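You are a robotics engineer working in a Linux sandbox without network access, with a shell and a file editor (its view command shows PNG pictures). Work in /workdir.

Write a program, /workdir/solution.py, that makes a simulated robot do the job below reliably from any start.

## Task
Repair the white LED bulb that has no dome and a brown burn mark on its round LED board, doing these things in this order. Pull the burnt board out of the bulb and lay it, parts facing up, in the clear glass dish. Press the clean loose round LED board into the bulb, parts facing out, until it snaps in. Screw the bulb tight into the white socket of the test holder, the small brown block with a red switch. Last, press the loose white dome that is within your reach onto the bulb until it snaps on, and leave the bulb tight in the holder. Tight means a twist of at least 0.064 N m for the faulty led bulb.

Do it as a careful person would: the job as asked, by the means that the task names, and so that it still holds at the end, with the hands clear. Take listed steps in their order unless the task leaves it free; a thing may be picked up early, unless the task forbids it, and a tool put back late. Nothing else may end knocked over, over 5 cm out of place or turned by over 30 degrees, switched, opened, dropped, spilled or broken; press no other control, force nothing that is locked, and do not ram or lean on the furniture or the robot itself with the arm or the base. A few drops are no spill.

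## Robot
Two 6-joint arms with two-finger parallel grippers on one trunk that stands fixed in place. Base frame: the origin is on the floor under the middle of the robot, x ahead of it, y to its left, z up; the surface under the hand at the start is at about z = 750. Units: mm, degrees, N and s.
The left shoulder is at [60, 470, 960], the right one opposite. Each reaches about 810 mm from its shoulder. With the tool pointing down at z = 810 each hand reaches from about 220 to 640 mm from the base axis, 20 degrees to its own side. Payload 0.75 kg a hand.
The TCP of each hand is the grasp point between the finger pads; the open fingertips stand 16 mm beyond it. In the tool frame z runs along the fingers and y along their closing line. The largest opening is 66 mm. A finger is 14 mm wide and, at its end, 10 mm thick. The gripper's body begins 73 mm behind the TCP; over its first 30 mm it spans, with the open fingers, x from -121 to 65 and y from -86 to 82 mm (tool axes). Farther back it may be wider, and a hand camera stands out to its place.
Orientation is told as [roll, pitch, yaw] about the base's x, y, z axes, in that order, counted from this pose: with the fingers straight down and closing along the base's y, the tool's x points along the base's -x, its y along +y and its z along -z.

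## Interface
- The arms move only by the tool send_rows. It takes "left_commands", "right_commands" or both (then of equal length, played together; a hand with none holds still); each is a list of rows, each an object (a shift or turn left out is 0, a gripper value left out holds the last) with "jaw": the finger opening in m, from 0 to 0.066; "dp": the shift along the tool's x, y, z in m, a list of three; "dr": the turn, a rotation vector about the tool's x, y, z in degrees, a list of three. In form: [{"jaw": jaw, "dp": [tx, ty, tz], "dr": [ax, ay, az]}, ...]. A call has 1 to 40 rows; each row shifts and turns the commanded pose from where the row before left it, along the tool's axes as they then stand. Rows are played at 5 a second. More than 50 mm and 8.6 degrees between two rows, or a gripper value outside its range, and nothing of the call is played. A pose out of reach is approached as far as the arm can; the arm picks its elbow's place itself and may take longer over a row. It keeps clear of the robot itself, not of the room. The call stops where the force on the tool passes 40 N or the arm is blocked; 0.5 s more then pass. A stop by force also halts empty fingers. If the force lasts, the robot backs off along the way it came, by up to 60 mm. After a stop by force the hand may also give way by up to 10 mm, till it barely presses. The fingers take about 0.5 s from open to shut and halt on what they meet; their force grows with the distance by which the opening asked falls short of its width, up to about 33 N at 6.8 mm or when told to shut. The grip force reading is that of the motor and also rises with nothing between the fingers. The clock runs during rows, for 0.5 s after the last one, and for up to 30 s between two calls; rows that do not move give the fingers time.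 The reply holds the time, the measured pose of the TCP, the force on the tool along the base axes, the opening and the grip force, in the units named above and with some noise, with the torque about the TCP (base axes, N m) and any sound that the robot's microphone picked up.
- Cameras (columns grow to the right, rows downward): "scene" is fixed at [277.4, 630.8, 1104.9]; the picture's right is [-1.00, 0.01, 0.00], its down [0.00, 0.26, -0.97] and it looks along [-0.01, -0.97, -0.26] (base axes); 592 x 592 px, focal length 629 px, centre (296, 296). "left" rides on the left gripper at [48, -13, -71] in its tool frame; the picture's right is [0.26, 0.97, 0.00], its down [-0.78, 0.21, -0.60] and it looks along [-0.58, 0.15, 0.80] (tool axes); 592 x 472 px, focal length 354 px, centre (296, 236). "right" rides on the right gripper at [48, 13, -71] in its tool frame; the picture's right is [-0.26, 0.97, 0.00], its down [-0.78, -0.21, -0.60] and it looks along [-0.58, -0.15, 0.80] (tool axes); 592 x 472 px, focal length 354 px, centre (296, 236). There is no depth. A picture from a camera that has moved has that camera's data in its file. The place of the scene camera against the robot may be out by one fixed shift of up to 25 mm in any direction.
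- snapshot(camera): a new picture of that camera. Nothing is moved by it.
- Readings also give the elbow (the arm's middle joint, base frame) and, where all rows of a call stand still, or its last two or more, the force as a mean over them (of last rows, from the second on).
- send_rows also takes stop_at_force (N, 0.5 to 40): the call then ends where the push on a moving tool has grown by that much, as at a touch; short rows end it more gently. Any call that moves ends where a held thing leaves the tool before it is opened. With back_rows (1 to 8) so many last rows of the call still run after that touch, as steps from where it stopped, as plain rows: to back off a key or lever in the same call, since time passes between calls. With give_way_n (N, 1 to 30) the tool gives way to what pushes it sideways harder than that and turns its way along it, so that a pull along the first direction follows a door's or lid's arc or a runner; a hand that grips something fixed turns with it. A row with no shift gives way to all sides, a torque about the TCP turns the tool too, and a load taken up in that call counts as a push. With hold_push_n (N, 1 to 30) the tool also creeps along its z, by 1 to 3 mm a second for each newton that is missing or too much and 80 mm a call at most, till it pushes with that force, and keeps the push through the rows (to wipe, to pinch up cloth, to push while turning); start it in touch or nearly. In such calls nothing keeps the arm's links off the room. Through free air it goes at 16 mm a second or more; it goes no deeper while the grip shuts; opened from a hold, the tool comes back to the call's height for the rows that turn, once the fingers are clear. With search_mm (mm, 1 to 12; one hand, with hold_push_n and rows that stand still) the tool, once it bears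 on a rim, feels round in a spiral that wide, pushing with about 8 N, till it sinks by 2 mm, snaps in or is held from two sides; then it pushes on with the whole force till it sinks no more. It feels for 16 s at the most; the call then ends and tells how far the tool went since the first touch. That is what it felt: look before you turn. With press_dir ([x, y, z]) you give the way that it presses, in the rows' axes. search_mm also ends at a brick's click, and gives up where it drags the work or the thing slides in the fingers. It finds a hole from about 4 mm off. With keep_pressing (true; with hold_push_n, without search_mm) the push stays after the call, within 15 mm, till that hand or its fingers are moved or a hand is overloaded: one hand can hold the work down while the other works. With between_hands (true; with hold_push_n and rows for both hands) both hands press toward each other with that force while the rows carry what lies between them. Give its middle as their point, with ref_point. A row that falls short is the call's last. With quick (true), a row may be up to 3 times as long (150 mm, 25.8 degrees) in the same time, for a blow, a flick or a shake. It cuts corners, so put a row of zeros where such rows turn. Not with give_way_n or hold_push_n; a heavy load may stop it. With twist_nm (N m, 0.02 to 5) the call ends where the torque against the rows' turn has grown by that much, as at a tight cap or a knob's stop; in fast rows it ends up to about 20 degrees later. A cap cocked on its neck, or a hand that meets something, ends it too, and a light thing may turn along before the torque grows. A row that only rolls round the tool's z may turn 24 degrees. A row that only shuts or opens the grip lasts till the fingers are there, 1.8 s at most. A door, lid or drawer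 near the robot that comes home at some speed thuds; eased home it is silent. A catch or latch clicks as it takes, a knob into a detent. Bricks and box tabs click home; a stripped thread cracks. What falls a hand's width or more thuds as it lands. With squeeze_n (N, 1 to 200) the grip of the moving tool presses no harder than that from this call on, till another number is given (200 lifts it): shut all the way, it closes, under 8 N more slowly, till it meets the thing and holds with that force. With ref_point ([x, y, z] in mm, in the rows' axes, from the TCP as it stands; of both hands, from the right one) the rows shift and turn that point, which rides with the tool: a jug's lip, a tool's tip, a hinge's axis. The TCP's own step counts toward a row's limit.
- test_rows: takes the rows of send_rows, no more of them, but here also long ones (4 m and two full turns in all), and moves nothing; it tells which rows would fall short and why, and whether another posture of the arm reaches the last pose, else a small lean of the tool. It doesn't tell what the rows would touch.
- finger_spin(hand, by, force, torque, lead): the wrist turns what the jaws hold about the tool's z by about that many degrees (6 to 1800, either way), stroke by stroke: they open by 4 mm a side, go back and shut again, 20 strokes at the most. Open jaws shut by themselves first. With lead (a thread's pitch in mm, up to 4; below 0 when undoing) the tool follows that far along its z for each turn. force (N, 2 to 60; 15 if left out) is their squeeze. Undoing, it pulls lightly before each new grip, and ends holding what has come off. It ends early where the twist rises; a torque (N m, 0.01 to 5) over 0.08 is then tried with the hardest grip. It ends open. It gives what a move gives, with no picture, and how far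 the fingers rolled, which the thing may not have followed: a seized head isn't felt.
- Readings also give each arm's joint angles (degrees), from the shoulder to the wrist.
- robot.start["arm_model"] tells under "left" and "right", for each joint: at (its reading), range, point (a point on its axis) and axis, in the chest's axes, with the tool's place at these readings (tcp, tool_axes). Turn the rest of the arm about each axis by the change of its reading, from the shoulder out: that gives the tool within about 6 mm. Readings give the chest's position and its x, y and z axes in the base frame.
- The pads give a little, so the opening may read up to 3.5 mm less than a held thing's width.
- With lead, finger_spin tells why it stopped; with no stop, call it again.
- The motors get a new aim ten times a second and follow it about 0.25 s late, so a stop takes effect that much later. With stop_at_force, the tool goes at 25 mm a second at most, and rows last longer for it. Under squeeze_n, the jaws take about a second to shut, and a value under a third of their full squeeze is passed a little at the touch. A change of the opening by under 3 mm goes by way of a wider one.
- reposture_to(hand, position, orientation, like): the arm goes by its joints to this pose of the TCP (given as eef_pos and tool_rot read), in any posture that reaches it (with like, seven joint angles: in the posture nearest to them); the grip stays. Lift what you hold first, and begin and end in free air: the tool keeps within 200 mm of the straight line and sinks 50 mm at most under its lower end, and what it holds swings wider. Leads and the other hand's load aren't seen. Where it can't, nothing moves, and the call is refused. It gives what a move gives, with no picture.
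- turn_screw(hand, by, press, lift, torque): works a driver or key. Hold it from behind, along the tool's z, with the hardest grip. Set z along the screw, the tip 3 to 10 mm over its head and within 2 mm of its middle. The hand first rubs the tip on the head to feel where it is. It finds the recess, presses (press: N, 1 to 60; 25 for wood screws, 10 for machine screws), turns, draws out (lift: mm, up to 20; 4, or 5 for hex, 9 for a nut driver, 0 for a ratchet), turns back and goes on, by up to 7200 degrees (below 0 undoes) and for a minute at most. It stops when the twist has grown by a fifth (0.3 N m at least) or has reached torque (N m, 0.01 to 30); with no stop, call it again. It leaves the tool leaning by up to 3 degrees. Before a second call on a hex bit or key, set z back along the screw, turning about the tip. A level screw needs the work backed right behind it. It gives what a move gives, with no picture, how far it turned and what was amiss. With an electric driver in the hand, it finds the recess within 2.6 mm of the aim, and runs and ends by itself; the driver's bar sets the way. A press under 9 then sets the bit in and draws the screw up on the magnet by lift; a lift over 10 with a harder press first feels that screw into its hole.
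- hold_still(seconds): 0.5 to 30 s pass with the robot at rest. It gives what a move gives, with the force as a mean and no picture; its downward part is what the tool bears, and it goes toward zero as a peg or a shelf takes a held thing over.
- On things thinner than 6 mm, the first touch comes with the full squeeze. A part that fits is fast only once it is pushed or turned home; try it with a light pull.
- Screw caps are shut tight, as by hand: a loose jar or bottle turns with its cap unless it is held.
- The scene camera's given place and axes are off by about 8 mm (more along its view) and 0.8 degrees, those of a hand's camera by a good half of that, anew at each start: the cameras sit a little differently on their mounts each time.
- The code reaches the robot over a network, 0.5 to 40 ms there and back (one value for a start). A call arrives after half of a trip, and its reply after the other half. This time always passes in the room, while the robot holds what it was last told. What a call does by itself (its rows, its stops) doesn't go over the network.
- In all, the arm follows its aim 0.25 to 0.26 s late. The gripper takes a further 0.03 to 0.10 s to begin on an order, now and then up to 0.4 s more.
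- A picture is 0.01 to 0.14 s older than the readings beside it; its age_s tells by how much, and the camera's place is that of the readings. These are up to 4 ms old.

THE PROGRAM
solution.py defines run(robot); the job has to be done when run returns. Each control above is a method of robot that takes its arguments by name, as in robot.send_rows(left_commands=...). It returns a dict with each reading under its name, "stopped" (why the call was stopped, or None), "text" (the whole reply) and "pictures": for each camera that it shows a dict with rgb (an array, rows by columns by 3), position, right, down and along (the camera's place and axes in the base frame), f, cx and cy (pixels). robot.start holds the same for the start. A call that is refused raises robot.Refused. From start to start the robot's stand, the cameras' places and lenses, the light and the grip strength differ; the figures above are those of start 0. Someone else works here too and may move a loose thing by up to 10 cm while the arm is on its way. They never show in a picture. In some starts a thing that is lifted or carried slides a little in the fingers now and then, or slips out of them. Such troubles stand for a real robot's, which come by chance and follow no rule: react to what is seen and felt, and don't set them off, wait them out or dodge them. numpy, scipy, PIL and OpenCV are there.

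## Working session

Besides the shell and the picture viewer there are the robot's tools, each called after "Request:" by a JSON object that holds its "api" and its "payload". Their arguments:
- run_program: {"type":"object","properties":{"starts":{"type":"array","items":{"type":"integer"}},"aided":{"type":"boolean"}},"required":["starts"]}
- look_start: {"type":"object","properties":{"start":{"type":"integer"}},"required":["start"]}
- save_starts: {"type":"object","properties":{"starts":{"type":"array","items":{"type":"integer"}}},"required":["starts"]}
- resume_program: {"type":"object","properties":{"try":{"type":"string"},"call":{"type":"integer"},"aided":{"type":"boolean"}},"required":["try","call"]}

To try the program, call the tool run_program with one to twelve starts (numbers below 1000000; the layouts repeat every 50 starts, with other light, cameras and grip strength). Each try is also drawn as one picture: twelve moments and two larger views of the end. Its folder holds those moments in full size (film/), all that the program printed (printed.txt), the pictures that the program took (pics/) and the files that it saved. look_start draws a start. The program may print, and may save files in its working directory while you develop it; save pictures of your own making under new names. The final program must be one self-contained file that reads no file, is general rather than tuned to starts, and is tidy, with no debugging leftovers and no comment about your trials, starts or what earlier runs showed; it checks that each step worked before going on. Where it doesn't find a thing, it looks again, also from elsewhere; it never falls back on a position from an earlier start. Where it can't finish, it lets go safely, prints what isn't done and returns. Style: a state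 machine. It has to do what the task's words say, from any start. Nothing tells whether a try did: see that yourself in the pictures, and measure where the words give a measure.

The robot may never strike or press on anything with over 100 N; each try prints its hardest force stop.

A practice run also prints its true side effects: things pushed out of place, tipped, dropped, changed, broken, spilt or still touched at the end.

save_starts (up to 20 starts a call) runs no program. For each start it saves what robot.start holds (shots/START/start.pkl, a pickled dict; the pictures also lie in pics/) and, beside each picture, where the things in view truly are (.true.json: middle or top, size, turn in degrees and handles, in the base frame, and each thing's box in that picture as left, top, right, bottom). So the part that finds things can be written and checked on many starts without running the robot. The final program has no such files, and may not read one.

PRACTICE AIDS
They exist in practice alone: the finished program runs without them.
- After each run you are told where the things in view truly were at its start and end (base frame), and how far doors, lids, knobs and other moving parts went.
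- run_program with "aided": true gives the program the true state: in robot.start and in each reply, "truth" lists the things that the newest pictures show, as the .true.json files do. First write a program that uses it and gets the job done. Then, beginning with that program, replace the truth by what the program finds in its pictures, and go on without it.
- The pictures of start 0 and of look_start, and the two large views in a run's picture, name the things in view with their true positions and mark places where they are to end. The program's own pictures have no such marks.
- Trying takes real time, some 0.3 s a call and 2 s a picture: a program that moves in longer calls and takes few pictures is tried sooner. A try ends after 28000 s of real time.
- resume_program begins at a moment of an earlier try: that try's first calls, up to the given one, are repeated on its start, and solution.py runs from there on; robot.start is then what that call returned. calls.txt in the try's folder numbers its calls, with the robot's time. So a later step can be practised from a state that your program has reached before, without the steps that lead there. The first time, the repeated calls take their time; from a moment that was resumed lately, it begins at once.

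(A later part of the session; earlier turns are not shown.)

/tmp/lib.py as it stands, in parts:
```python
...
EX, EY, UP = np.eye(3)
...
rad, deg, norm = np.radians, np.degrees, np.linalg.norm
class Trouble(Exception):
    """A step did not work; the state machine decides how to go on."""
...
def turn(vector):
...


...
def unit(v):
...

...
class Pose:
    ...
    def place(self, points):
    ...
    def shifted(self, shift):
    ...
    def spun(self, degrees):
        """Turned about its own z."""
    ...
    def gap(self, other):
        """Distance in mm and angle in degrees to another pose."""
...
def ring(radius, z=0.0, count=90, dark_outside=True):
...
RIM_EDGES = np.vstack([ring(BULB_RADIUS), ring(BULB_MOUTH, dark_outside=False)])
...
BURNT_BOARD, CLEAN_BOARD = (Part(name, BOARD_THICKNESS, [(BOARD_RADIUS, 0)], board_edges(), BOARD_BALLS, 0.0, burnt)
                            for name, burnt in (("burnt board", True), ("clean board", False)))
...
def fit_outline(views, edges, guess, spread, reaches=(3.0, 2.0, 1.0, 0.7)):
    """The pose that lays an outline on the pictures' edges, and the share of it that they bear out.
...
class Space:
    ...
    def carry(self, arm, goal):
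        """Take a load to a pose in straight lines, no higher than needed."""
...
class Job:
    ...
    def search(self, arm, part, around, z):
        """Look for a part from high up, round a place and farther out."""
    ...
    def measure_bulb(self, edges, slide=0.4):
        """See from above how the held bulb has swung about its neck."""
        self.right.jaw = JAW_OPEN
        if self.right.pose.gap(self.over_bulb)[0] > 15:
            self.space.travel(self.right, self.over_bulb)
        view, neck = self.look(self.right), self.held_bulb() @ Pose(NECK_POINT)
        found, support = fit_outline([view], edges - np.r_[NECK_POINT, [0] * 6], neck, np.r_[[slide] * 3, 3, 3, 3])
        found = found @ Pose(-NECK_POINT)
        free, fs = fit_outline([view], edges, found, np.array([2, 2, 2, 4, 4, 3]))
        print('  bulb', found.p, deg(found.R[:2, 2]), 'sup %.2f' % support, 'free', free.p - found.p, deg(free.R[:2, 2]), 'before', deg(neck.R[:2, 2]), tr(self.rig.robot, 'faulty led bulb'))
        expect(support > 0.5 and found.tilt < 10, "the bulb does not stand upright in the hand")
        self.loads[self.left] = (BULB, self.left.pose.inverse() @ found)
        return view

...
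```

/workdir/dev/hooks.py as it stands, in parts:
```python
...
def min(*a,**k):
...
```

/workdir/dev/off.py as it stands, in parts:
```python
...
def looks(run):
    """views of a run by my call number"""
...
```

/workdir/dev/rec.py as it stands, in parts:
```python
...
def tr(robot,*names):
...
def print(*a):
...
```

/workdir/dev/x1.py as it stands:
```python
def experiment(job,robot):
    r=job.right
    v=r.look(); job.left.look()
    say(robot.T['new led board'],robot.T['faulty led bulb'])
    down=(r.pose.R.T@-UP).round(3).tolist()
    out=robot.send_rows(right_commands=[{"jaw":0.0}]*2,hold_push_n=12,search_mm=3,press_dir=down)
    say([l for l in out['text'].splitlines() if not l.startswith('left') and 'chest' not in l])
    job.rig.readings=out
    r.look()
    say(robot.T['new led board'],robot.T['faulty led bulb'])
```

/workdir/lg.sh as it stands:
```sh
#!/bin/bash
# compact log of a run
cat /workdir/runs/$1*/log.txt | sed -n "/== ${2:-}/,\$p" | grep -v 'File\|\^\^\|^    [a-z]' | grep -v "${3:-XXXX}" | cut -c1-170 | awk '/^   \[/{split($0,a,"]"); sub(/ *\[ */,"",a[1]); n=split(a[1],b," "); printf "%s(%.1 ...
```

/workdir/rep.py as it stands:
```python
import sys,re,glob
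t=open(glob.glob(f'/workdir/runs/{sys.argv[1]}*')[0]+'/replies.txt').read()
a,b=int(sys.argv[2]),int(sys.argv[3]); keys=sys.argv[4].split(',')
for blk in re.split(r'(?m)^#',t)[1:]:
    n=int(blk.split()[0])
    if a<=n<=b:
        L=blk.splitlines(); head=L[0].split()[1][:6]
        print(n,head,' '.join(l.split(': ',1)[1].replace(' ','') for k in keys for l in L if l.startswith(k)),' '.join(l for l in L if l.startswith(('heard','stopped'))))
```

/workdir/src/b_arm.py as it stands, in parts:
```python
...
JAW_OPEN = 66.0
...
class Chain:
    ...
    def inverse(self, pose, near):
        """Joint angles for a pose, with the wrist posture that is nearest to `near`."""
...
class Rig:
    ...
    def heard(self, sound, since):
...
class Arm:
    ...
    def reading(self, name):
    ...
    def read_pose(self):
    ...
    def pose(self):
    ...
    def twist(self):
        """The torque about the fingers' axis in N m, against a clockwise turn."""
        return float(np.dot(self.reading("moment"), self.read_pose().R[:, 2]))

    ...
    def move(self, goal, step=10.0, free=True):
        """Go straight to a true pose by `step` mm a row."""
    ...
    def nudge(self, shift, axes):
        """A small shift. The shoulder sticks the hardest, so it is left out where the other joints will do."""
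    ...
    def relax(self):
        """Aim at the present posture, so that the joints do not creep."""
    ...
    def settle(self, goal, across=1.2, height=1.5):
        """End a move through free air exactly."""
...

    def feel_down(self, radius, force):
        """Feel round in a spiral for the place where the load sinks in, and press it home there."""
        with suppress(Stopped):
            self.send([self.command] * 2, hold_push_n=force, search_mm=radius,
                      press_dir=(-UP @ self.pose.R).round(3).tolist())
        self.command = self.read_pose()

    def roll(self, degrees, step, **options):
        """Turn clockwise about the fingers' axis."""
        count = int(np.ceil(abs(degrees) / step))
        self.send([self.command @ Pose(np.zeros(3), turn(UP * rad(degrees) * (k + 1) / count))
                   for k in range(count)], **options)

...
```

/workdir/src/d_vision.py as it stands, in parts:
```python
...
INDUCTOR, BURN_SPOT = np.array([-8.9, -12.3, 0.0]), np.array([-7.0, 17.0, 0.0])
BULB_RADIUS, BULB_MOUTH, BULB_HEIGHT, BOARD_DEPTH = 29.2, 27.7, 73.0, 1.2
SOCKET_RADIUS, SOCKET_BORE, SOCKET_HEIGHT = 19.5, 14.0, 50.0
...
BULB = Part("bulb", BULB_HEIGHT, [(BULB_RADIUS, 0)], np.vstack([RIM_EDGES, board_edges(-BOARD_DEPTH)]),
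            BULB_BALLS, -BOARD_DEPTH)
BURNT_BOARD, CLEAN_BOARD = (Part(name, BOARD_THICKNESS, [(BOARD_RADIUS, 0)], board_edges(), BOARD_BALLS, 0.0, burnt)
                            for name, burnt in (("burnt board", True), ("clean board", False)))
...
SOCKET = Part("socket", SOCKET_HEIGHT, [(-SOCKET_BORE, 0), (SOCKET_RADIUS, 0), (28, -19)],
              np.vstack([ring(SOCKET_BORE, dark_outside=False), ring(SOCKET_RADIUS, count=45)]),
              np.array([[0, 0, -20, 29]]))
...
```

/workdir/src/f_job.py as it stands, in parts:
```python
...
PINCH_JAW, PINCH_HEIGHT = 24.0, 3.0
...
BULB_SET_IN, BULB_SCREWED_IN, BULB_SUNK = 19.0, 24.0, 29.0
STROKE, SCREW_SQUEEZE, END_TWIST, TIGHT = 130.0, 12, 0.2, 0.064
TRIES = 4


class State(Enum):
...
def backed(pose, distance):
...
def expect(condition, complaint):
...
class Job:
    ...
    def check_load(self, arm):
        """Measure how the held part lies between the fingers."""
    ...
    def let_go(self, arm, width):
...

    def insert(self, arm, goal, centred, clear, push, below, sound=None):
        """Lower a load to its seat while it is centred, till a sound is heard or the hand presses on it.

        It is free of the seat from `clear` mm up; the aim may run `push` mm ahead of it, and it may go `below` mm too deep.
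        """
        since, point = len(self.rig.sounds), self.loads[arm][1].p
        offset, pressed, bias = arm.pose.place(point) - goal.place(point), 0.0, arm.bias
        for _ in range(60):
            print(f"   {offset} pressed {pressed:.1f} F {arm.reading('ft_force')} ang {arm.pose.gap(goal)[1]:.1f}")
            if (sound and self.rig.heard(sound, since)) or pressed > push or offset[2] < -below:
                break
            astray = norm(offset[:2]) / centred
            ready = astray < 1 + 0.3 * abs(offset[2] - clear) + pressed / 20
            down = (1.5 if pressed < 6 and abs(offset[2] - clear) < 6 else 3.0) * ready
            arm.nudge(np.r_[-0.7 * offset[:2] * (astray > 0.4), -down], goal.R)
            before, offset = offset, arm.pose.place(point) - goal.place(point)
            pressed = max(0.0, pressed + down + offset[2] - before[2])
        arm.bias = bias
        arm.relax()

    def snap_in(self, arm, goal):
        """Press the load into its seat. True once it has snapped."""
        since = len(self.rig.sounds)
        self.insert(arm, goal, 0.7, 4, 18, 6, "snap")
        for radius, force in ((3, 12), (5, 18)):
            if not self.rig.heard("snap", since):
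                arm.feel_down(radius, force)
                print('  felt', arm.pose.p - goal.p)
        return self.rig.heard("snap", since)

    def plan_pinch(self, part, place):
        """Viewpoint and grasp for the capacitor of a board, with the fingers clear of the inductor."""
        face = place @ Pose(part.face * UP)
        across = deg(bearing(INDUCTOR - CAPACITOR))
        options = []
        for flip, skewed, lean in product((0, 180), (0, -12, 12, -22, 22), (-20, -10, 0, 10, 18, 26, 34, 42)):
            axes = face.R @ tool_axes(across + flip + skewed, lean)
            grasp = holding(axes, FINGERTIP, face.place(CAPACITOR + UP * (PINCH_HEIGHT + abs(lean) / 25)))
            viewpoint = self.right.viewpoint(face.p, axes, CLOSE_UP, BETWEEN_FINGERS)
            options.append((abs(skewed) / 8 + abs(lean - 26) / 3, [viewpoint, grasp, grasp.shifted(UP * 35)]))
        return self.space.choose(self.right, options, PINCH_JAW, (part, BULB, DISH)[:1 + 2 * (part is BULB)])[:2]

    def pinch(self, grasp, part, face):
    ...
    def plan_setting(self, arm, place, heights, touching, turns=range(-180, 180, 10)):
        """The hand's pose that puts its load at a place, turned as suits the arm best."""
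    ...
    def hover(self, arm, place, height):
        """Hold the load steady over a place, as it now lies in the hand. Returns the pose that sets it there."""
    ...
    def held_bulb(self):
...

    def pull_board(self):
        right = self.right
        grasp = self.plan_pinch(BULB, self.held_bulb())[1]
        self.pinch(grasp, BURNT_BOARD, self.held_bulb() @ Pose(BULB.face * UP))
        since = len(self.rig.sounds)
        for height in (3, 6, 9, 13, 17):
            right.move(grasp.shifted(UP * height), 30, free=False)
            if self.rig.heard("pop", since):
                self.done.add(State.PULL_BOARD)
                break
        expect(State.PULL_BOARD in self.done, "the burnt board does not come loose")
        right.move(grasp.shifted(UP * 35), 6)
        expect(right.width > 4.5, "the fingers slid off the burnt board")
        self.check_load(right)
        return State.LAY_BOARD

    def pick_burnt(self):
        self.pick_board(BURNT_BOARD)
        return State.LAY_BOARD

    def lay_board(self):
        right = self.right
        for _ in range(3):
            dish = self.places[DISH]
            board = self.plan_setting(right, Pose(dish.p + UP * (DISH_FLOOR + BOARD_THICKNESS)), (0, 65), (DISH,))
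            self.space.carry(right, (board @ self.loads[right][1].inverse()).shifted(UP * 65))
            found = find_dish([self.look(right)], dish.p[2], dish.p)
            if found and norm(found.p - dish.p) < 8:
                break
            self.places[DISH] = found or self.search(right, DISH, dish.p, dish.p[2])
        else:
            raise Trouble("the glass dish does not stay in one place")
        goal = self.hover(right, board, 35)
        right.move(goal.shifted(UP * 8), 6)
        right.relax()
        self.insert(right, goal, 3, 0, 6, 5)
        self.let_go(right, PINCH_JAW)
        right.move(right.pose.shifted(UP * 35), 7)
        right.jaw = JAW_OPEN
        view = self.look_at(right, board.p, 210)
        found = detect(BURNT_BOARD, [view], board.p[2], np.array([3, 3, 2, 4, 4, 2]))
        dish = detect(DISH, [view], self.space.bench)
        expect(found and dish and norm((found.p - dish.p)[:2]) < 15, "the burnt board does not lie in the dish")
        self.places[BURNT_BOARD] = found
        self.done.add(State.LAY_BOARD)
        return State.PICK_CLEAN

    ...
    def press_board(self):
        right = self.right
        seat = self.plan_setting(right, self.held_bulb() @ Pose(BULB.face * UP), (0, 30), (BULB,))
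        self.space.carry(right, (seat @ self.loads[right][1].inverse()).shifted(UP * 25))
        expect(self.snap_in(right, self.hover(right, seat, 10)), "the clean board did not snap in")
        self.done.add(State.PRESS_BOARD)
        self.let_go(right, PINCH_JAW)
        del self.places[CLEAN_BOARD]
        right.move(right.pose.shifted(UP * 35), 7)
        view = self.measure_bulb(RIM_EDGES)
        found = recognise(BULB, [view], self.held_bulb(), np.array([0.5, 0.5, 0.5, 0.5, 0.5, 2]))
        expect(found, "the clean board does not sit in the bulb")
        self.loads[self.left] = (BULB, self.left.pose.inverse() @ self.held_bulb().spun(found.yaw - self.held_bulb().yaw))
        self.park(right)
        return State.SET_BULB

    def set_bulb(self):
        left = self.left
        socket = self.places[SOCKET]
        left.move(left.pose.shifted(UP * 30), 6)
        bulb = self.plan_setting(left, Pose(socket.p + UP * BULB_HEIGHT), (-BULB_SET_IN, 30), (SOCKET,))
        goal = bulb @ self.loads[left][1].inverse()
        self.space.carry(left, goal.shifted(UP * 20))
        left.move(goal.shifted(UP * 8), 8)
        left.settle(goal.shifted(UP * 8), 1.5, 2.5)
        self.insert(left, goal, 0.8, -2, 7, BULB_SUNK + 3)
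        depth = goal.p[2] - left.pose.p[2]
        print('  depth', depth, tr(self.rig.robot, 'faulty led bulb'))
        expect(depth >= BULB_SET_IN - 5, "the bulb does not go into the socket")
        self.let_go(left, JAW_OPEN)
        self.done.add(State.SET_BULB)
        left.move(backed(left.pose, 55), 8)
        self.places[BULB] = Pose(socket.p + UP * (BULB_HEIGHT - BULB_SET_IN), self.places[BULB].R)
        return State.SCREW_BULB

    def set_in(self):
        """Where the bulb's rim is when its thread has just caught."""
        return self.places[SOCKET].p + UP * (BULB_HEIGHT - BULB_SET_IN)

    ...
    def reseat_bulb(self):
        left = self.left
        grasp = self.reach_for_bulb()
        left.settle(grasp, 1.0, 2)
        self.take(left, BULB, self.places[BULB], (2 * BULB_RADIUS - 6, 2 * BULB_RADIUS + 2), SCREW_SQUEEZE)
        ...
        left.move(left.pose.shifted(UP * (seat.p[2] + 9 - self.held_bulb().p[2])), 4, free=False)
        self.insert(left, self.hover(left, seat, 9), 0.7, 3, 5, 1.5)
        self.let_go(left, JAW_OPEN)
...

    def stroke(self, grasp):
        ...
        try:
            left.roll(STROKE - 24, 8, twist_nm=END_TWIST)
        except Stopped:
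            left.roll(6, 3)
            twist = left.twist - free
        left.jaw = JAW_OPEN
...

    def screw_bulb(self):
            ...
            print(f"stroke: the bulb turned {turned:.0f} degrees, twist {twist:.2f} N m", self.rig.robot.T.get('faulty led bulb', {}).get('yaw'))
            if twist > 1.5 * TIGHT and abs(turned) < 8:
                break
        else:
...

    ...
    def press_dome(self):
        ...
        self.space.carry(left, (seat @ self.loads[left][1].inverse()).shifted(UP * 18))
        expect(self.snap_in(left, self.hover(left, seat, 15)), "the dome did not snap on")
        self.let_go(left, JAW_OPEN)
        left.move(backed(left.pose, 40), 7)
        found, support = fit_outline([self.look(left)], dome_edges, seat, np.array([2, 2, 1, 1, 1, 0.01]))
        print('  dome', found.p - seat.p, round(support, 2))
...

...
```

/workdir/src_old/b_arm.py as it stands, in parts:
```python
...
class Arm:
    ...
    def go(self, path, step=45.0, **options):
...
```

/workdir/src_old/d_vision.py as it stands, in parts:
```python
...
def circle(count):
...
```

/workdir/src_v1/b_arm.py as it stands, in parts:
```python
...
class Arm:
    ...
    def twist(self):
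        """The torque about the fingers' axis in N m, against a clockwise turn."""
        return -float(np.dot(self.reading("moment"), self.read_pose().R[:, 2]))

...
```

View /workdir/v/m.png

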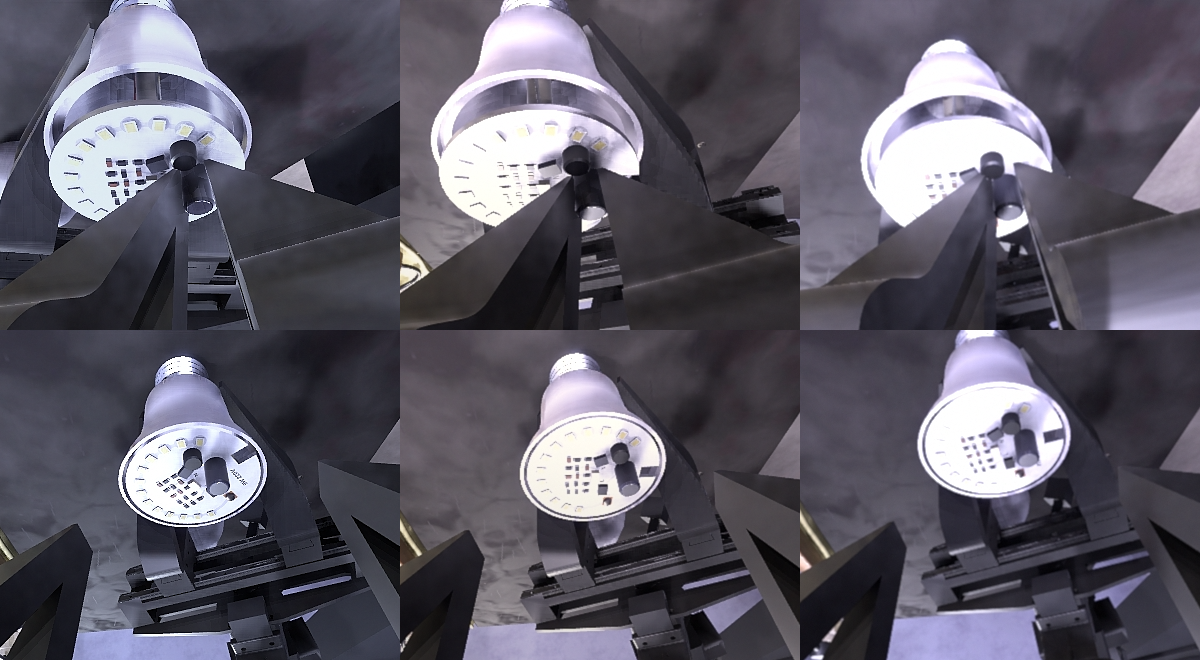

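```bash
cd /workdir && grep -h '^#17[01] ' runs/048_start17/replies.txt; grep -h '^#17[12] ' runs/048_start21/replies.txt;  grep -h '^#21[34] ' runs/048_start22/replies.txt; ./lg.sh 048_start14 PULL_BOARD choose | head -16; n=$(grep -h '== PULL_BOARD call' runs/048_start14/log.txt | awk '{print $4}'); python3 rep.py 048_start14 $((n+7)) $((n+20)) right_eef,right_ft,right_width,left_eef | cut -c1-130;  for s in 19 22; do ./lg.sh 048_start$s PRESS_BOARD choose | sed '/== SCREW/,$d'; done; ./lg.sh 048_start20 SET_BULB | sed '/== SCREW/,$d'
```

```text
#170 send_rows {'right_commands': 1}
#171 send_rows {'right_commands': 1}
#171 send_rows {'right_commands': 1}
#172 send_rows {'right_commands': 1}
#213 send_rows {'right_commands': 1}
#214 send_rows {'right_commands': 1}
== PULL_BOARD call 94 t=106.6
  descend right 1 [-0.2 -0.6  0.1] elbow 79 bias [ -1.  -1.  29.  68.  -9. -19.]
  descend right 4 [0.5 0.6 0.4] elbow 80 bias [ -4.   2.  18.  37.  25. -19.]
Could not pull the burnt board out of the bulb: the burnt board does not come loose.
== RECOVER call 107 t=117.9
== PULL_BOARD2 call 110 t=120.9
  descend right 1 [1.  0.6 0.4] elbow 80 bias [ -3.  -4.   6.  22. -11. -50.]
  descend right 5 [-0.9 -0.3 -0.6] elbow 80 bias [ -3.   9. -14.  14.  24.  20.]
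Could not pull the burnt board out of the bulb: the burnt board does not come loose.
== RECOVER2 call 124 t=132.4
== PULL_BOARD3 call 127 t=135.5
  descend right 0 [-1.4 -0.2 -3. ] elbow 80 bias [ -3.   4.  23.  45. -21. -35.]
  descend right 5 [ 0.6 -0.2 -0.9] elbow 80 bias [-3. -6. 25. 21.  3. 28.]
  load [ 0.4 -0.5  1.4] [ 0.3 -0.3 -0. ] w 6.9 sup 0.78
== LAY_BOARD call 142 t=147.6
  descend right 1 [0.3 0.7 0.7] elbow 113 bias [ -2. -16.  20.  24.  10. -42.]
101 send_r [308.2,-14.5,836.7] [-5.7,-6.0,3.6] 24.3 [320.0,6.1,786.6] 
102 send_r [307.5,-14.4,836.8] [-7.8,-7.9,2.9] 6.6 [319.5,6.0,786.6] heard: pop
103 send_r [307.5,-14.9,839.2] [11.0,13.5,-6.1] 6.6 [319.5,6.0,786.6] 
104 send_r [307.3,-16.0,840.6] [0.3,0.9,-9.0] 6.6 [319.4,6.0,786.6] 
105 send_r [307.6,-15.9,843.3] [-2.0,-2.4,-8.9] 6.6 [319.4,6.1,786.6] 
106 send_r [308.1,-15.6,847.0] [-1.6,-1.9,-9.6] 6.6 [319.4,6.1,786.6] 
107 send_r [307.9,-15.7,850.6] [-1.9,-2.0,-9.6] 6.6 [319.4,6.1,786.6] 
108 send_r [308.0,-15.4,851.0] [-0.7,-1.6,-8.0] 6.6 [319.4,6.1,786.6] 
109 send_r [306.3,-16.8,871.7] [-2.4,-1.9,-9.4] 6.6 [319.3,6.1,786.6] 
110 send_r [306.5,-16.7,872.1] [-1.9,-1.6,-8.4] 6.6 [319.3,6.1,786.6] 
111 send_r [309.9,-13.0,857.6] [3.9,1.9,5.9] 23.8 [319.3,6.1,786.6] 
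112 send_r [309.5,-12.8,856.9] [7.9,9.0,-0.4] 23.8 [319.3,6.2,786.6] 
113 send_r [306.9,-15.1,852.6] [4.1,3.0,5.1] 23.8 [319.3,6.2,786.6] 
114 send_r [307.4,-14.9,849.3] [-7.6,-11.6,2.1] 23.8 [319.3,6.2,786.6] 
== PRESS_BOARD call 146 t=151.9
  descend right 2 [ 0.3  0.2 -0.2] elbow 48 bias [  2. -14.  47.  26. -25. -25.]
  load [0.  0.1 0. ] [ 0.1 -0.  -0.1] w 6.8 sup 0.89
10.1(0.5) 8.6(0.3) 8.1(0.2) 4.5(2.1) 4.6(1.2) 4.6(0.9) 4.7(0.6) 4.8(0.6) 3.9(0.3) 2.6(0.1) 2.(0.1) 1.9(0.1) 1.9(0.4) 1.9(0.4) 1.7(0.6) 1.5(0.4) 1.4(0.4) 
  felt [ 2.8  2.6 -1.2]
  felt [ 5.3  7.6 -1.9]
Could not press the clean board into the bulb: the clean board did not snap in.
== RECOVER call 172 t=205.8
== PRESS_BOARD2 call 175 t=208.8
  descend right 4 [0.5 1.  2.1] elbow 48 bias [-16.  -4. -82.  59.  40.  69.]
  load [-0.2  0.6  1.2] [ 4.8 -0.4 -0. ] w 6.9 sup 0.76
  descend right 0 [1.1 0.1 0.6] elbow 41 bias [ -14.    5. -122.    9.   52.   40.]
  load [ 0.6  2.3 -2.2] [ 1.7 -1.  -0. ] w 6.9 sup 0.76
  descend right 0 [-0.9 -0.2 -0.4] elbow 38 bias [-23. -12. -61.  57.   2.  14.]
  load [-0.7 -1.2  2.8] [-1.2  2.5  0. ] w 6.9 sup 0.84
12.3(1.2) 9.5(1.5) 7.8(1.3) 7.1(1.2) 5.3(0.8) 3.7(1.2) 3.6(0.7) 2.5(0.6) 
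  bulb [416.1   5.3 822.1] [0.5 1. ] sup 0.68 free [ 0.1 -0.4  0.7] [0.6 2. ] before [ 0.3 -0.1] faubulb=[421.0, -1.0, 787.0] t2 y-89.0
== SET_BULB call 207 t=234.1
  descend left 1 [ 0.6  0.1 -1.5] elbow 93 bias [ -2.  11. -15. -14. -14.  -2.]
9.6(0.4) 6.3(0.5) 4.2(0.5) 2.1(1.1) -0.3(0.6) -1.5(1.1) -2.(0.5) -1.4(0.4) -5.(0.6) -6.5(0.5) -7.6(0.6) -10.1(0.7) -12.4(0.6) -15.8(0.5) -18.4(0.2) -20.4(0.5) -20.6(0.4) -20.8(0.3) 
  depth 20.572139421963243 faubulb=[597.0, 200.0, 818.0] t0 y-68.0
== PRESS_BOARD call 156 t=164.0
  descend right 4 [-0.8  0.3 -0.6] elbow 49 bias [-16.  36. -21.  47.  17. -10.]
  load [0.  0.  0.1] [ 0.   0.1 -0. ] w 7.0 sup 0.83
10.5(0.9) 6.9(1.3) 6.5(1.4) 6.5(1.3) 6.7(0.7) 5.8(0.5) 5.4(0.4) 3.5(0.2) 2.9(0.5) 1.7(0.4) 0.8(1.0) 0.4(1.3) 0.2(1.4) -0.1(1.5) -0.2(1.5) -1.2(1.7) -3.4(1.4) -4.1(1.3) -4.2(1.2) -4.3(1.3) 
  felt [ 0.5  1.  -6.2]
  felt [ 0.6  2.7 -6.2]
Could not press the clean board into the bulb: the clean board did not snap in.
== RECOVER call 187 t=222.8
== PRESS_BOARD2 call 190 t=225.9
  descend right 2 [-0.3  0.6 -1.7] elbow 43 bias [  55.   59. -176.   77.   87.   38.]
  load [-0.3  3.6  2.3] [10.   1.5 -0.2] w 7.0 sup 0.84
  descend right 2 [ 0.6 -0.4 -0.8] elbow 29 bias [  63.   75. -291.   24.   96.   67.]
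  load [-0.  -0.3  0.3] [-0. -0.  0.] w 7.0 sup 0.71
10.5(0.4) 6.7(1.0) 6.1(1.0) 5.9(1.1) 5.4(1.1) 3.4(0.7) 3.3(0.5) 3.2(0.3) 1.3(0.3) 0.9(0.6) -0.3(1.3) 
  bulb [370.1  50.4 823. ] [1.7 0.4] sup 0.81 free [ 0.3 -0.9  1.2] [1.1 1.1] before [2.4 0.9] faubulb=[372.0, 48.0, 788.0] t2 y-84.0
== SET_BULB call 220 t=253.1
  descend left 2 [-0.6 -0.8  0.5] elbow 107 bias [  2.   3.   8.  -8. -44.   1.]
7.5(1.1) 5.5(1.7) 1.3(1.4) 0.1(0.2) -1.8(0.5) -2.5(1.4) -4.3(1.4) -4.2(0.6) -6.1(1.1) -6.3(0.9) -5.(1.6) -7.9(0.4) -6.3(1.1) -9.8(0.8) -10.1(1.0) -10.1(1.2) 
  depth 9.854342940742299 faubulb=[550.0, 248.0, 829.0] t1 y-64.0
Could not set the bulb in the socket: the bulb does not go into the socket.
== RECOVER2 call 242 t=275.1
== SET_BULB2 call 246 t=278.9
  descend left 2 [-0.5 -0.6 -0.5] elbow 107 bias [-11.   3.  19. -38. -36.  15.]
8.4(0.9) 5.3(0.5) 1.8(0.0) 0.6(0.7) -0.9(0.3) -0.9(0.4) -2.5(0.2) -5.(0.6) -6.3(0.6) -7.3(0.7) -10.2(1.6) -13.5(1.0) -16.3(0.3) -20.(0.9) -19.7(0.5) -20.1(1.6) -20.3(2.3) 
  depth 20.41378991277861 faubulb=[550.0, 248.0, 820.0] t6 y-62.0
== SET_BULB call 165 t=168.4
  choose left [489.7 207.7 818.5] side 124 lean 66>136 gap 23 term 5 pose 0 q [-24.  45. 113.  25. -45.  -5.]
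  descend left 1 [ 0.8  0.8 -0.2] elbow 114 bias [  2. -13.   9. -25.  -0. -16.]
8.3(1.0) 5.4(0.5) 2.2(0.7) 0.9(0.9) -0.7(0.9) -2.4(0.7) -4.3(0.5) -5.4(0.2) -7.4(0.2) -7.8(0.4) -9.3(0.2) -13.2(0.7) -16.4(0.9) -18.(1.5) -18.2(1.3) 
Could not set the bulb in the socket: the left hand was stopped in row 1 (left hand): the force on the tool passed its limit at 40 N (the readings are from after the stop
== RECOVER call 185 t=188.7
== SET_BULB2 call 189 t=192.4
  choose left [489.6 207.7 818.5] side 124 lean 66>136 gap 23 term 5 pose 0 q [-25.  45. 113.  25. -45.  -5.]
  descend left 1 [ 0.1 -0.5 -1.3] elbow 114 bias [ 10. 109.  26.  24. -35. -22.]
9.3(0.4) 5.7(0.2) 2.9(0.6) 1.4(0.8) 0.7(0.6) -0.5(0.7) -3.1(0.8) -3.(0.8) -4.8(0.2) -7.4(0.7) -7.(0.4) -8.4(0.7) -12.2(1.2) -15.5(0.1) -18.7(1.4) -18.9(1.3) -19.2(0.6) -19.2(1.0) 
  depth 19.050379938219976 faubulb=[497.0, 200.0, 818.0] t0 y-4.0
```

```bash
cd /workdir && cat > t.py <<'E'
exec(open('dev/off.py').read())
import re
rows=[]
for d in sorted(glob.glob('runs/04[568]*')):
    run=d[5:]; V=looks(run); log=open(f'runs/{run}/log.txt').read()
    n0=int(re.search(r'== PRESS_BOARD call (\d+)',log)[1]); n=min(k for k in V if k>n0); v=V[n]
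    m=re.findall(r'bulb \[(.*?)\] \[(.*?)\]',log[:log.index('== PRESS_BOARD')])[-1]; p=np.array(m[0].split(),float); t=rad(np.array(m[1].split(),float))
    B=Pose(p,turn([-t[1],t[0],0]))
    T=v.T['new led board']
    best=max((fit_outline([v],CLEAN_BOARD.edges,Pose(B.p+[x,y,z],B.R).spun(T['yaw']+yy),np.array([2,2,2,1,1,3])) for z in(6,9,12) for x,y in((0,0),) for yy in (0,90,180,270)),key=lambda f:f[1])
    f,sup=fit_outline([v],RIM_EDGES,B,np.array([2,2,2,.3,.3,.01]))
    mine=best[0].p-(B.p-36.5*B.R[:,2]); true=np.array(T['centre'])-v.T['faulty led bulb']['centre']
    a=unit((B.p-v.camera.p)*[1,1,0]); F=np.array([a,np.cross(UP,a),UP])
    seg=log[log.index('== PRESS_BOARD'):]; seg=seg[:re.search(r'\n(==|TROU)',seg).start()]
    L=[(np.array(o.split(),float),float(pr)) for o,pr in re.findall(r'\[(.*?)\] pressed (\S+)',seg)]
    c=next((o for o,_ in L if o[2]<3.0),L[-1][0])
    e=F@(mine-true); rows.append(np.r_[e,F@(f.p-B.p)])
    print(run[4:],'err',e.round(1),'rim',(F@(f.p-B.p)).round(1),'at3',(F@c)[:2].round(1),'end %.1f pr %.0f'%(L[-1][0][2],L[-1][1]),'felt'*('felt' in seg),round(best[1],2))
print(np.mean(rows,0),np.std(rows,0))
E
python3 t.py
```

```text
start1 err [-1.   0.2 -3.2] rim [-0.2 -0.2 -0.3] at3 [-0.2 -0.3] end 1.1 pr 12  0.88
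start2 err [-1.  -0.1 -3.5] rim [ 0.1 -0.1 -0. ] at3 [-0.4 -0.9] end 0.4 pr 6  0.77
start3 err [ 0.5 -0.2 -4.3] rim [-0.2 -0.3  0.3] at3 [-0.7 -0.4] end -0.7 pr 3  0.92
start40 err [-1.5  0.2 -4.3] rim [-0.6  0.2  0.2] at3 [-0.2 -0.1] end -1.3 pr 34  0.91
start41 err [-1.5 -0.7 -4.2] rim [-0.6  0.1  0.6] at3 [-1.6 -0. ] end 1.2 pr 0  0.96
start42 err [-1.4 -1.2 -4.4] rim [-0.6 -0.2  0.7] at3 [-1.  -0.1] end -3.4 pr 12  0.61
start43 err [-1.7  0.  -3. ] rim [-0.6  0.2  0.5] at3 [ 0.2 -0.3] end -0.1 pr 32  0.98
start44 err [-0.3  0.3 -4.3] rim [-0.4  0.3  0.2] at3 [-0.2 -0.5] end -0.8 pr 4  0.88
start45 err [-1.  -0.5 -4. ] rim [-0.1  0.1 -0.2] at3 [-0.7 -0.4] end 0.3 pr 5  0.94
start46 err [-1.5 -1.1 -3.2] rim [-0.5 -0.   1.2] at3 [-0.4 -0.2] end 0.4 pr 2  0.47
start47 err [ 0.7  0.6 -4. ] rim [0.2 0.1 0.1] at3 [-0.3 -0.1] end 1.1 pr 1  0.92
start48 err [-1.3  0.4 -3.2] rim [-0.1  0.3  0.1] at3 [-0.6 -0.4] end 0.7 pr 2  0.9
start49 err [-0.4 -0.3 -4.3] rim [ 0.4 -0.1  0.1] at3 [-0.   0.4] end -0.5 pr 17  0.85
start14 err [-1.   0.1 -4.5] rim [-0.1 -0.7  0.4] at3 [-0.1 -0.2] end 0.8 pr 3  0.91
start15 err [-1.2 -0.6 -5.1] rim [-0.6  0.3 -0. ] at3 [-1.   0.8] end 0.5 pr 1  0.92
start16 err [-1.2  0.4 -3.6] rim [-0.3  0.   0.4] at3 [-0.3  0.8] end 0.5 pr 7  0.85
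start17 err [ 0.1  0.9 -4.4] rim [-0.2  0.3  0.2] at3 [-0.3  1.3] end 1.2 pr 2  0.92
start18 err [-1.7 -0.8 -4.2] rim [-0.4 -0.1  0.5] at3 [ 0.4 -0.7] end 0.2 pr 3  0.86
start19 err [-1.1  0.4 -3.6] rim [-0.5 -0.   0.1] at3 [ 0.1 -0. ] end 1.4 pr 18 felt 0.91
start20 err [-0.8  0.2 -3.8] rim [-0.1  0.1  0.2] at3 [-0.4  0.6] end 0.9 pr 0  0.91
start21 err [ 0.4 -0.7 -4.8] rim [-0.2 -0.3  0.2] at3 [-1.2  0.4] end 0.8 pr 0  0.96
start22 err [-1.   0.2 -2.8] rim [-0.6 -0.5  0.6] at3 [0.5 0.1] end -4.3 pr 21 felt 0.85
start23 err [-0.5  0.1 -4.8] rim [0.1 0.3 1. ] at3 [0.1 0.7] end -0.5 pr 0  0.89
start24 err [-0.3 -0.6 -3.6] rim [-0.   0.1  0.1] at3 [ 0.1 -0. ] end -0.0 pr 1  0.89
start25 err [-1.4 -0.6 -3.1] rim [ 0.  -0.4  0.4] at3 [-0.2 -0.7] end -0.5 pr 2  0.69
[-0.84 -0.14 -3.92 -0.24 -0.02  0.31] [0.69 0.54 0.6  0.27 0.27 0.33]
```

```bash
cd /workdir && cat > t.py <<'E'
exec(open('dev/off.py').read())
import re
D=[]
for d in sorted(glob.glob('runs/04[568]*')):
    run=d[5:]; V=looks(run); log=open(f'runs/{run}/log.txt').read()
    n0=int(re.search(r'== PRESS_BOARD call (\d+)',log)[1]); v=V[min(k for k in V if k>n0)]
    n1=int(re.search(r'== PICK_CLEAN call (\d+)',log)[1]); w=V[min(k for k in V if k>n1)]
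    m=re.findall(r'bulb \[(.*?)\] \[(.*?)\]',log[:log.index('== PRESS_BOARD')])[-1]; p=np.array(m[0].split(),float); t=rad(np.array(m[1].split(),float))
    B=Pose(p,turn([-t[1],t[0],0])); T=v.T['new led board']
    best=max((fit_outline([v],CLEAN_BOARD.edges,Pose(B.p+[0,0,z],B.R).spun(T['yaw']+yy),np.array([2,2,2,1,1,3])) for z in(6,9,12) for yy in (0,90,180,270)),key=lambda f:f[1])
    ks=sorted(k for k in V if n1<k<=n0)
    D.append((v,w,B,best,np.array(T['centre'])-v.T['faulty led bulb']['centre'],V[ks[-2]]))
for ro,ri in((29.2,27.7),(29.0,27.5),(29.0,27.7),(28.9,27.4)):
    E=np.vstack([ring(ro),ring(ri,dark_outside=False)]); rows=[]
    for v,w,B,best,true,_ in D:
        if best[1]<.75: continue
        B2,s=fit_outline([w],E,B,np.array([2,2,2,3,3,.01]))
        f,sup=fit_outline([v],E,B2,np.array([2,2,2,.3,.3,.01]))
        a=unit((B.p-v.camera.p)*[1,1,0]); F=np.array([a,np.cross(UP,a),UP])
        rows.append(np.r_[F@(best[0].p-(B2.p-36.5*B2.R[:,2])-true)+[0,0,4.65],F@(f.p-B2.p),s,sup])
    print(ro,ri,np.mean(rows,0),np.std(rows,0))
E
python3 t.py; for r in runs/04[568]*; do sed -n '/== PICK_CLEAN call/,/== PRESS/p' $r/log.txt | grep load | tr -d '[]'; done | awk '{x+=$2;y+=$3;z+=$4;n++} END{print x/n,y/n,z/n}'
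```

```text
29.2 27.7 [-0.74 -0.02  0.63 -0.22  0.02  0.18  0.82  0.49] [0.66 0.44 0.6  0.18 0.26 0.27 0.04 0.07]
29.0 27.5 [-0.12 -0.1   0.03 -0.15 -0.08  0.1   0.82  0.49] [0.65 0.41 0.6  0.18 0.24 0.28 0.04 0.07]
29.0 27.7 [-0.36 -0.07  0.29 -0.15 -0.05  0.13  0.82  0.49] [0.65 0.41 0.58 0.16 0.22 0.24 0.05 0.08]
28.9 27.4 [ 0.19 -0.15 -0.26 -0.11 -0.12  0.06  0.82  0.49] [0.65 0.44 0.6  0.19 0.3  0.3  0.04 0.07]
0.04 0.54 0.204
```

```bash
cd /workdir && python3 rep.py 048_start20 178 186 left_eef,left_ft,left_width,left_moment | cut -c1-130; python3 rep.py 048_start22 228 242 left_eef,left_ft,left_width,left_moment | cut -c1-130; cat > t.py <<'E'
import re,glob,numpy as np
for d in sorted(glob.glob('runs/04[568]*')):
    log=open(d+'/log.txt').read(); t=open(d+'/replies.txt').read()
    st=[(m[1],int(m[2])) for m in re.finditer(r'== (\w+) call (\d+)',log)]
    mx={}
    for b in t.split('\n#')[1:]:
        n=int(re.match(r'\d+',b)[0]); s=re.sub(r'\d','',[a for a,k in st if k<n][-1])
        for h in('left','right'):
            m=re.search(h+r'_ft_force: \[(.*?)\]',b)
            if m: mx[s]=max(mx.get(s,0),np.linalg.norm(eval(m[1])))
    print(d[9:],' '.join(f'{k[:6]}{k[-3:]}:{v:.0f}' for k,v in mx.items() if v>27), re.findall(r'depth (\S{4}).*?( t\d+)',log))
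E
python3 t.py
```

```text
178 send_r [487.2,204.7,833.7] [-8.7,6.0,6.4] 35.9 [-0.16,-0.2,-0.16] 
179 send_r [487.8,204.8,833.3] [-6.9,3.5,6.9] 35.9 [0.0,0.02,-0.1] 
180 send_r [487.7,204.7,831.9] [-4.5,4.0,6.8] 35.9 [0.03,0.0,-0.05] 
181 send_r [486.8,204.4,828.0] [-9.4,3.5,7.7] 35.9 [0.35,0.25,0.1] 
182 send_r [486.6,204.1,824.8] [-5.8,2.1,6.9] 35.9 [0.31,0.28,-0.06] 
183 send_r [485.8,204.2,823.2] [-18.1,11.1,14.2] 35.8 [0.2,0.4,-0.08] 
184 send_r [486.0,204.1,823.0] [-28.8,18.6,22.0] 35.8 [0.07,0.3,-0.12] 
185 send_r [486.1,203.9,822.8] [-4.6,3.4,2.0] 35.8 [0.18,0.14,0.13] stopped in row 1 (left hand): the force on the tool passed its
186 send_r [486.0,204.0,822.8] [-4.8,3.1,0.7] 35.8 [-0.01,0.03,0.08] 
228 send_r [542.5,256.9,844.9] [-10.7,2.3,7.0] 35.9 [0.31,0.25,0.22] 
229 send_r [543.7,258.2,843.7] [-3.4,1.8,6.0] 35.9 [0.35,0.27,0.05] 
230 send_r [543.1,257.6,841.8] [-12.0,1.3,7.3] 35.9 [0.25,0.22,0.19] 
231 send_r [544.7,258.6,841.1] [1.6,0.4,6.5] 35.9 [0.37,0.23,0.02] 
232 send_r [543.1,256.8,839.4] [-3.8,1.7,-7.4] 35.9 [-0.33,-0.21,-0.13] 
233 send_r [544.1,258.5,839.5] [-8.0,0.9,6.9] 35.9 [0.29,0.26,0.25] 
234 send_r [544.3,258.7,837.6] [-10.8,2.9,7.3] 35.9 [0.11,0.06,-0.12] 
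235 send_r [544.2,257.2,837.3] [-7.4,2.9,6.7] 35.9 [0.21,0.12,-0.05] 
236 send_r [545.6,258.0,838.6] [1.7,-0.9,6.0] 35.9 [0.36,0.3,0.03] 
237 send_r [543.5,257.8,835.8] [-7.3,0.8,-1.1] 35.9 [-0.34,-0.22,-0.07] 
238 send_r [545.0,258.0,837.3] [3.9,-0.9,4.9] 35.9 [0.37,0.27,0.04] 
239 send_r [543.1,257.3,833.9] [-7.1,2.8,-0.1] 35.9 [-0.03,-0.05,-0.07] 
240 send_r [545.1,258.2,833.5] [1.4,0.9,8.7] 35.9 [0.41,0.28,0.0] 
241 send_r [545.3,258.2,833.5] [-14.3,5.8,9.8] 35.9 [-0.28,-0.23,-0.09] 
242 send_r [545.6,258.0,833.8] [-6.2,2.2,2.5] 35.9 [0.13,0.03,-0.01] 
start1 PRESS_ARD:28 SCREW_ULB:27 PICK_DOME:30 [('18.4', ' t5')]
start2 CALIBRATE:28 SET_BUULB:28 [('19.1', ' t0')]
start3 PULL_BARD:27 SET_BUULB:30 SCREW_ULB:31 [('20.6', ' t0')]
start40 FIND_PRTS:27 PRESS_ARD:32 []
start41  [('18.9', ' t0')]
start42 PRESS_ARD:30 SET_BUULB:39 PRESS_OME:30 [('20.7', ' t0')]
start43  []
start44 CALIBRATE:28 FIND_PRTS:28 [('19.7', ' t5')]
start45 FIND_PRTS:27 [('21.3', ' t0')]
start46 CALIBRATE:28 FIND_PRTS:28 SCREW_ULB:32 PICK_DOME:31 PRESS_OME:31 [('16.8', ' t6')]
start47 SET_BUULB:29 SCREW_ULB:31 [('19.7', ' t0')]
start48 CALIBRATE:28 SET_BUULB:38 SCREW_ULB:29 [('20.2', ' t0')]
start49 FIND_PRTS:27 [('22.2', ' t3')]
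start14 SET_BUULB:40 [('20.4', ' t0')]
start15 PULL_BARD:27 PRESS_ARD:29 SCREW_ULB:28 RESEATULB:29 [('26.8', ' t5')]
start16 CALIBRATE:29 [('19.3', ' t0')]
start17 PRESS_ARD:27 SET_BUULB:28 SCREW_ULB:29 [('21.2', ' t0')]
start18 CALIBRATE:28 SET_BUULB:34 [('21.1', ' t0')]
start19 SET_BUULB:36 SCREW_ULB:31 [('20.5', ' t0')]
start20 SET_BUULB:41 [('19.0', ' t0')]
start21 HOLD_BULB:27 PULL_BARD:28 PICK_CEAN:29 PRESS_ARD:29 SCREW_ULB:30 [('21.9', ' t0')]
start22 PRESS_ARD:33 [('9.85', ' t1'), ('20.4', ' t6')]
start23 SET_BUULB:36 SCREW_ULB:30 [('22.2', ' t0')]
start24 SET_BUULB:30 SCREW_ULB:29 RECOVEVER:29 [('19.9', ' t0')]
start25 SCREW_ULB:31 [('19.7', ' t0')]
```

```bash
cd /workdir && python3 - <<'E'
p='src/b_arm.py'; s=open(p).read()
a=s.index("    def feel_down("); b=s.index("    def roll(")
s=s[:a]+s[b:]
s=s.replace('''return float(np.dot(self.reading("moment"), self.read_pose().R[:, 2]))''','''return -float(np.dot(self.reading("moment"), self.read_pose().R[:, 2]))''')
open(p,'w').write(s)
p='src/d_vision.py'; s=open(p).read()
s=s.replace("= 29.2, 27.7, 73.0, 1.2","= 29.0, 27.5, 73.0, 1.2")
open(p,'w').write(s)
p='src/f_job.py'; s=open(p).read()
a=s.index("    def insert("); b=s.index("    def plan_pinch(")
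s=s[:a]+'''    def insert(self, arm, goal, centred, clear, push, below, sound=None):
        """Lower a load to its seat while it is centred, till a sound is heard or the hand presses on it.

        It is free of the seat from `clear` mm up. There the aim may run `push` mm ahead of it,
        and it may go `below` mm too deep.
        """
        since, point = len(self.rig.sounds), self.loads[arm][1].p
        offset, pressed, bias = arm.pose.place(point) - goal.place(point), 0.0, arm.bias
        for _ in range(60):
            print(f"   {offset} pressed {pressed:.1f} F {arm.reading('ft_force')} ang {arm.pose.gap(goal)[1]:.1f}")
            stalled = pressed > (push if offset[2] < 3 else max(push, 10))
            if stalled or offset[2] < -below or (sound and self.rig.heard(sound, since)):
                break
            astray = norm(offset[:2]) / centred
            ready = astray < 1 + 0.3 * abs(offset[2] - clear) + pressed / 20
            down = (1.5 if pressed < 6 and abs(offset[2] - clear) < 6 else 3.0) * ready
            arm.nudge(np.r_[-0.7 * offset[:2] * (astray > 0.4), -down], goal.R)
            before, offset = offset, arm.pose.place(point) - goal.place(point)
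            pressed = max(0.0, pressed + down + offset[2] - before[2])
        arm.bias = bias

    def set_down(self, arm, goal, centred, clear, push, below):
        self.insert(arm, goal, centred, clear, push, below)
        arm.relax()

    def snap_in(self, arm, seat, height, opening):
        """Press the load into its seat and let go. Where it catches on the rim, try again a little aside."""
        part = self.loads[arm][0]
        for aside in ASIDE:
            since = len(self.rig.sounds)
            self.insert(arm, self.hover(arm, seat.shifted(aside), height), 0.7, 4, 24, 4, "snap")
            if self.rig.heard("snap", since):
                self.let_go(arm, opening)
                arm.relax()
                arm.move(arm.pose.shifted(UP * 35), 7)
                self.places[part] = seat
                expect(not self.rig.heard("pop", since), f"the {part.name} came loose again")
                return
        raise Trouble(f"the {part.name} does not snap in")

'''+s[b:]
s=s.replace("TRIES = 4\n","ASIDE = np.vstack([np.zeros(3), 0.8 * circle(4)])\nTRIES = 4\n")
s=s.replace('''        right.relax()
        self.insert(right, goal, 3, 0, 6, 5)''','''        right.relax()
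        self.set_down(right, goal, 3, 0, 6, 5)''')
s=s.replace('''        expect(self.snap_in(right, self.hover(right, seat, 10)), "the clean board did not snap in")
        self.done.add(State.PRESS_BOARD)
        self.let_go(right, PINCH_JAW)
        del self.places[CLEAN_BOARD]
        right.move(right.pose.shifted(UP * 35), 7)
''','''        self.snap_in(right, seat, 10, PINCH_JAW)
        self.done.add(State.PRESS_BOARD)
        del self.places[CLEAN_BOARD]
''')
s=s.replace('''        expect(self.snap_in(left, self.hover(left, seat, 15)), "the dome did not snap on")
        self.let_go(left, JAW_OPEN)
        left.move(backed(left.pose, 40), 7)
''','''        self.snap_in(left, seat, 15, JAW_OPEN)
''')
a=s.index("    def set_bulb("); b=s.index("    def set_in(")
s=s[:a]+'''    def set_bulb(self):
        left = self.left
        left.move(left.pose.shifted(UP * 30), 6)
        bulb = self.plan_setting(left, Pose(self.set_in()), (0, BULB_SET_IN + 30), (SOCKET,))
        goal = bulb @ self.loads[left][1].inverse()
        self.space.carry(left, goal.shifted(UP * (BULB_SET_IN + 20)))
        left.move(goal.shifted(UP * (BULB_SET_IN + 8)), 8)
        left.settle(goal.shifted(UP * (BULB_SET_IN + 8)), 1.5, 2.5)
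        self.set_down(left, goal, 0.8, BULB_SET_IN - 2, 2.5, 4)
        print('  depth', goal.p[2] - left.pose.p[2], tr(self.rig.robot, 'faulty led bulb'))
        expect(left.pose.p[2] - goal.p[2] < 6, "the bulb does not go into the socket")
        self.let_go(left, JAW_OPEN)
        self.done.add(State.SET_BULB)
        left.move(backed(left.pose, 55), 8)
        return State.SCREW_BULB

'''+s[b:]
s=s.replace("self.insert(left, self.hover(left, seat, 9), 0.7, 3, 5, 1.5)","self.set_down(left, self.hover(left, seat, 9), 0.7, 3, 5, 1.5)")
s=s.replace("            left.roll(6, 3)\n","            left.roll(12, 4)\n")
s=s.replace("left.roll(STROKE - 24, 8, twist_nm=END_TWIST)","left.roll(STROKE - 22, 8, twist_nm=END_TWIST)")
s=s.replace("if twist > 1.5 * TIGHT and","if twist > 2 * TIGHT and")
a=s.index("    def pull_board("); b=s.index("    def pick_burnt(")
s=s[:a]+'''    def pull_board(self):
        right, since = self.right, len(self.rig.sounds)
        grasp = self.plan_pinch(BULB, self.held_bulb())[1]
        self.pinch(grasp, BURNT_BOARD, self.held_bulb() @ Pose(BULB.face * UP))
        for height in (3, 6, 9, 13, 17):
            if not self.rig.heard("pop", since):
                right.move(grasp.shifted(UP * height), 30, free=False)
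        right.move(grasp.shifted(UP * 35), 6)
        self.check_load(right)
        self.done.add(State.PULL_BOARD)
        return State.LAY_BOARD

'''+s[b:]
open(p,'w').write(s)
E
./mk.sh; for r in runs/048*; do echo -n "$(basename $r): "; awk '/^==/{s=$2} /  load/{gsub(/[][]/," "); d=sqrt($2^2+$3^2+$4^2); a=sqrt($5^2+$6^2+$7^2); if(d>2||a>1.5||$11<0.7) printf "%s d%.1f a%.1f s%s; ", s,d,a,$11}' $r/log.txt; echo; done
```

```text
048_start14: 
048_start15: PULL_BOARD d1.3 a2.0 s0.85; RESEAT_BULB d2.1 a1.5 s0.83; 
048_start16: PULL_BOARD d1.0 a3.9 s0.96; 
048_start17: 
048_start18: 
048_start19: PRESS_BOARD2 d1.4 a4.8 s0.76; PRESS_BOARD2 d3.2 a2.0 s0.76; PRESS_BOARD2 d3.1 a2.8 s0.84; 
048_start20: 
048_start21: PULL_BOARD d2.4 a0.5 s0.8; 
048_start22: PRESS_BOARD2 d4.3 a10.1 s0.84; 
048_start23: 
048_start24: PICK_CLEAN d2.1 a0.3 s1.0; 
048_start25: PRESS_BOARD d0.1 a0.1 s0.67; 
```

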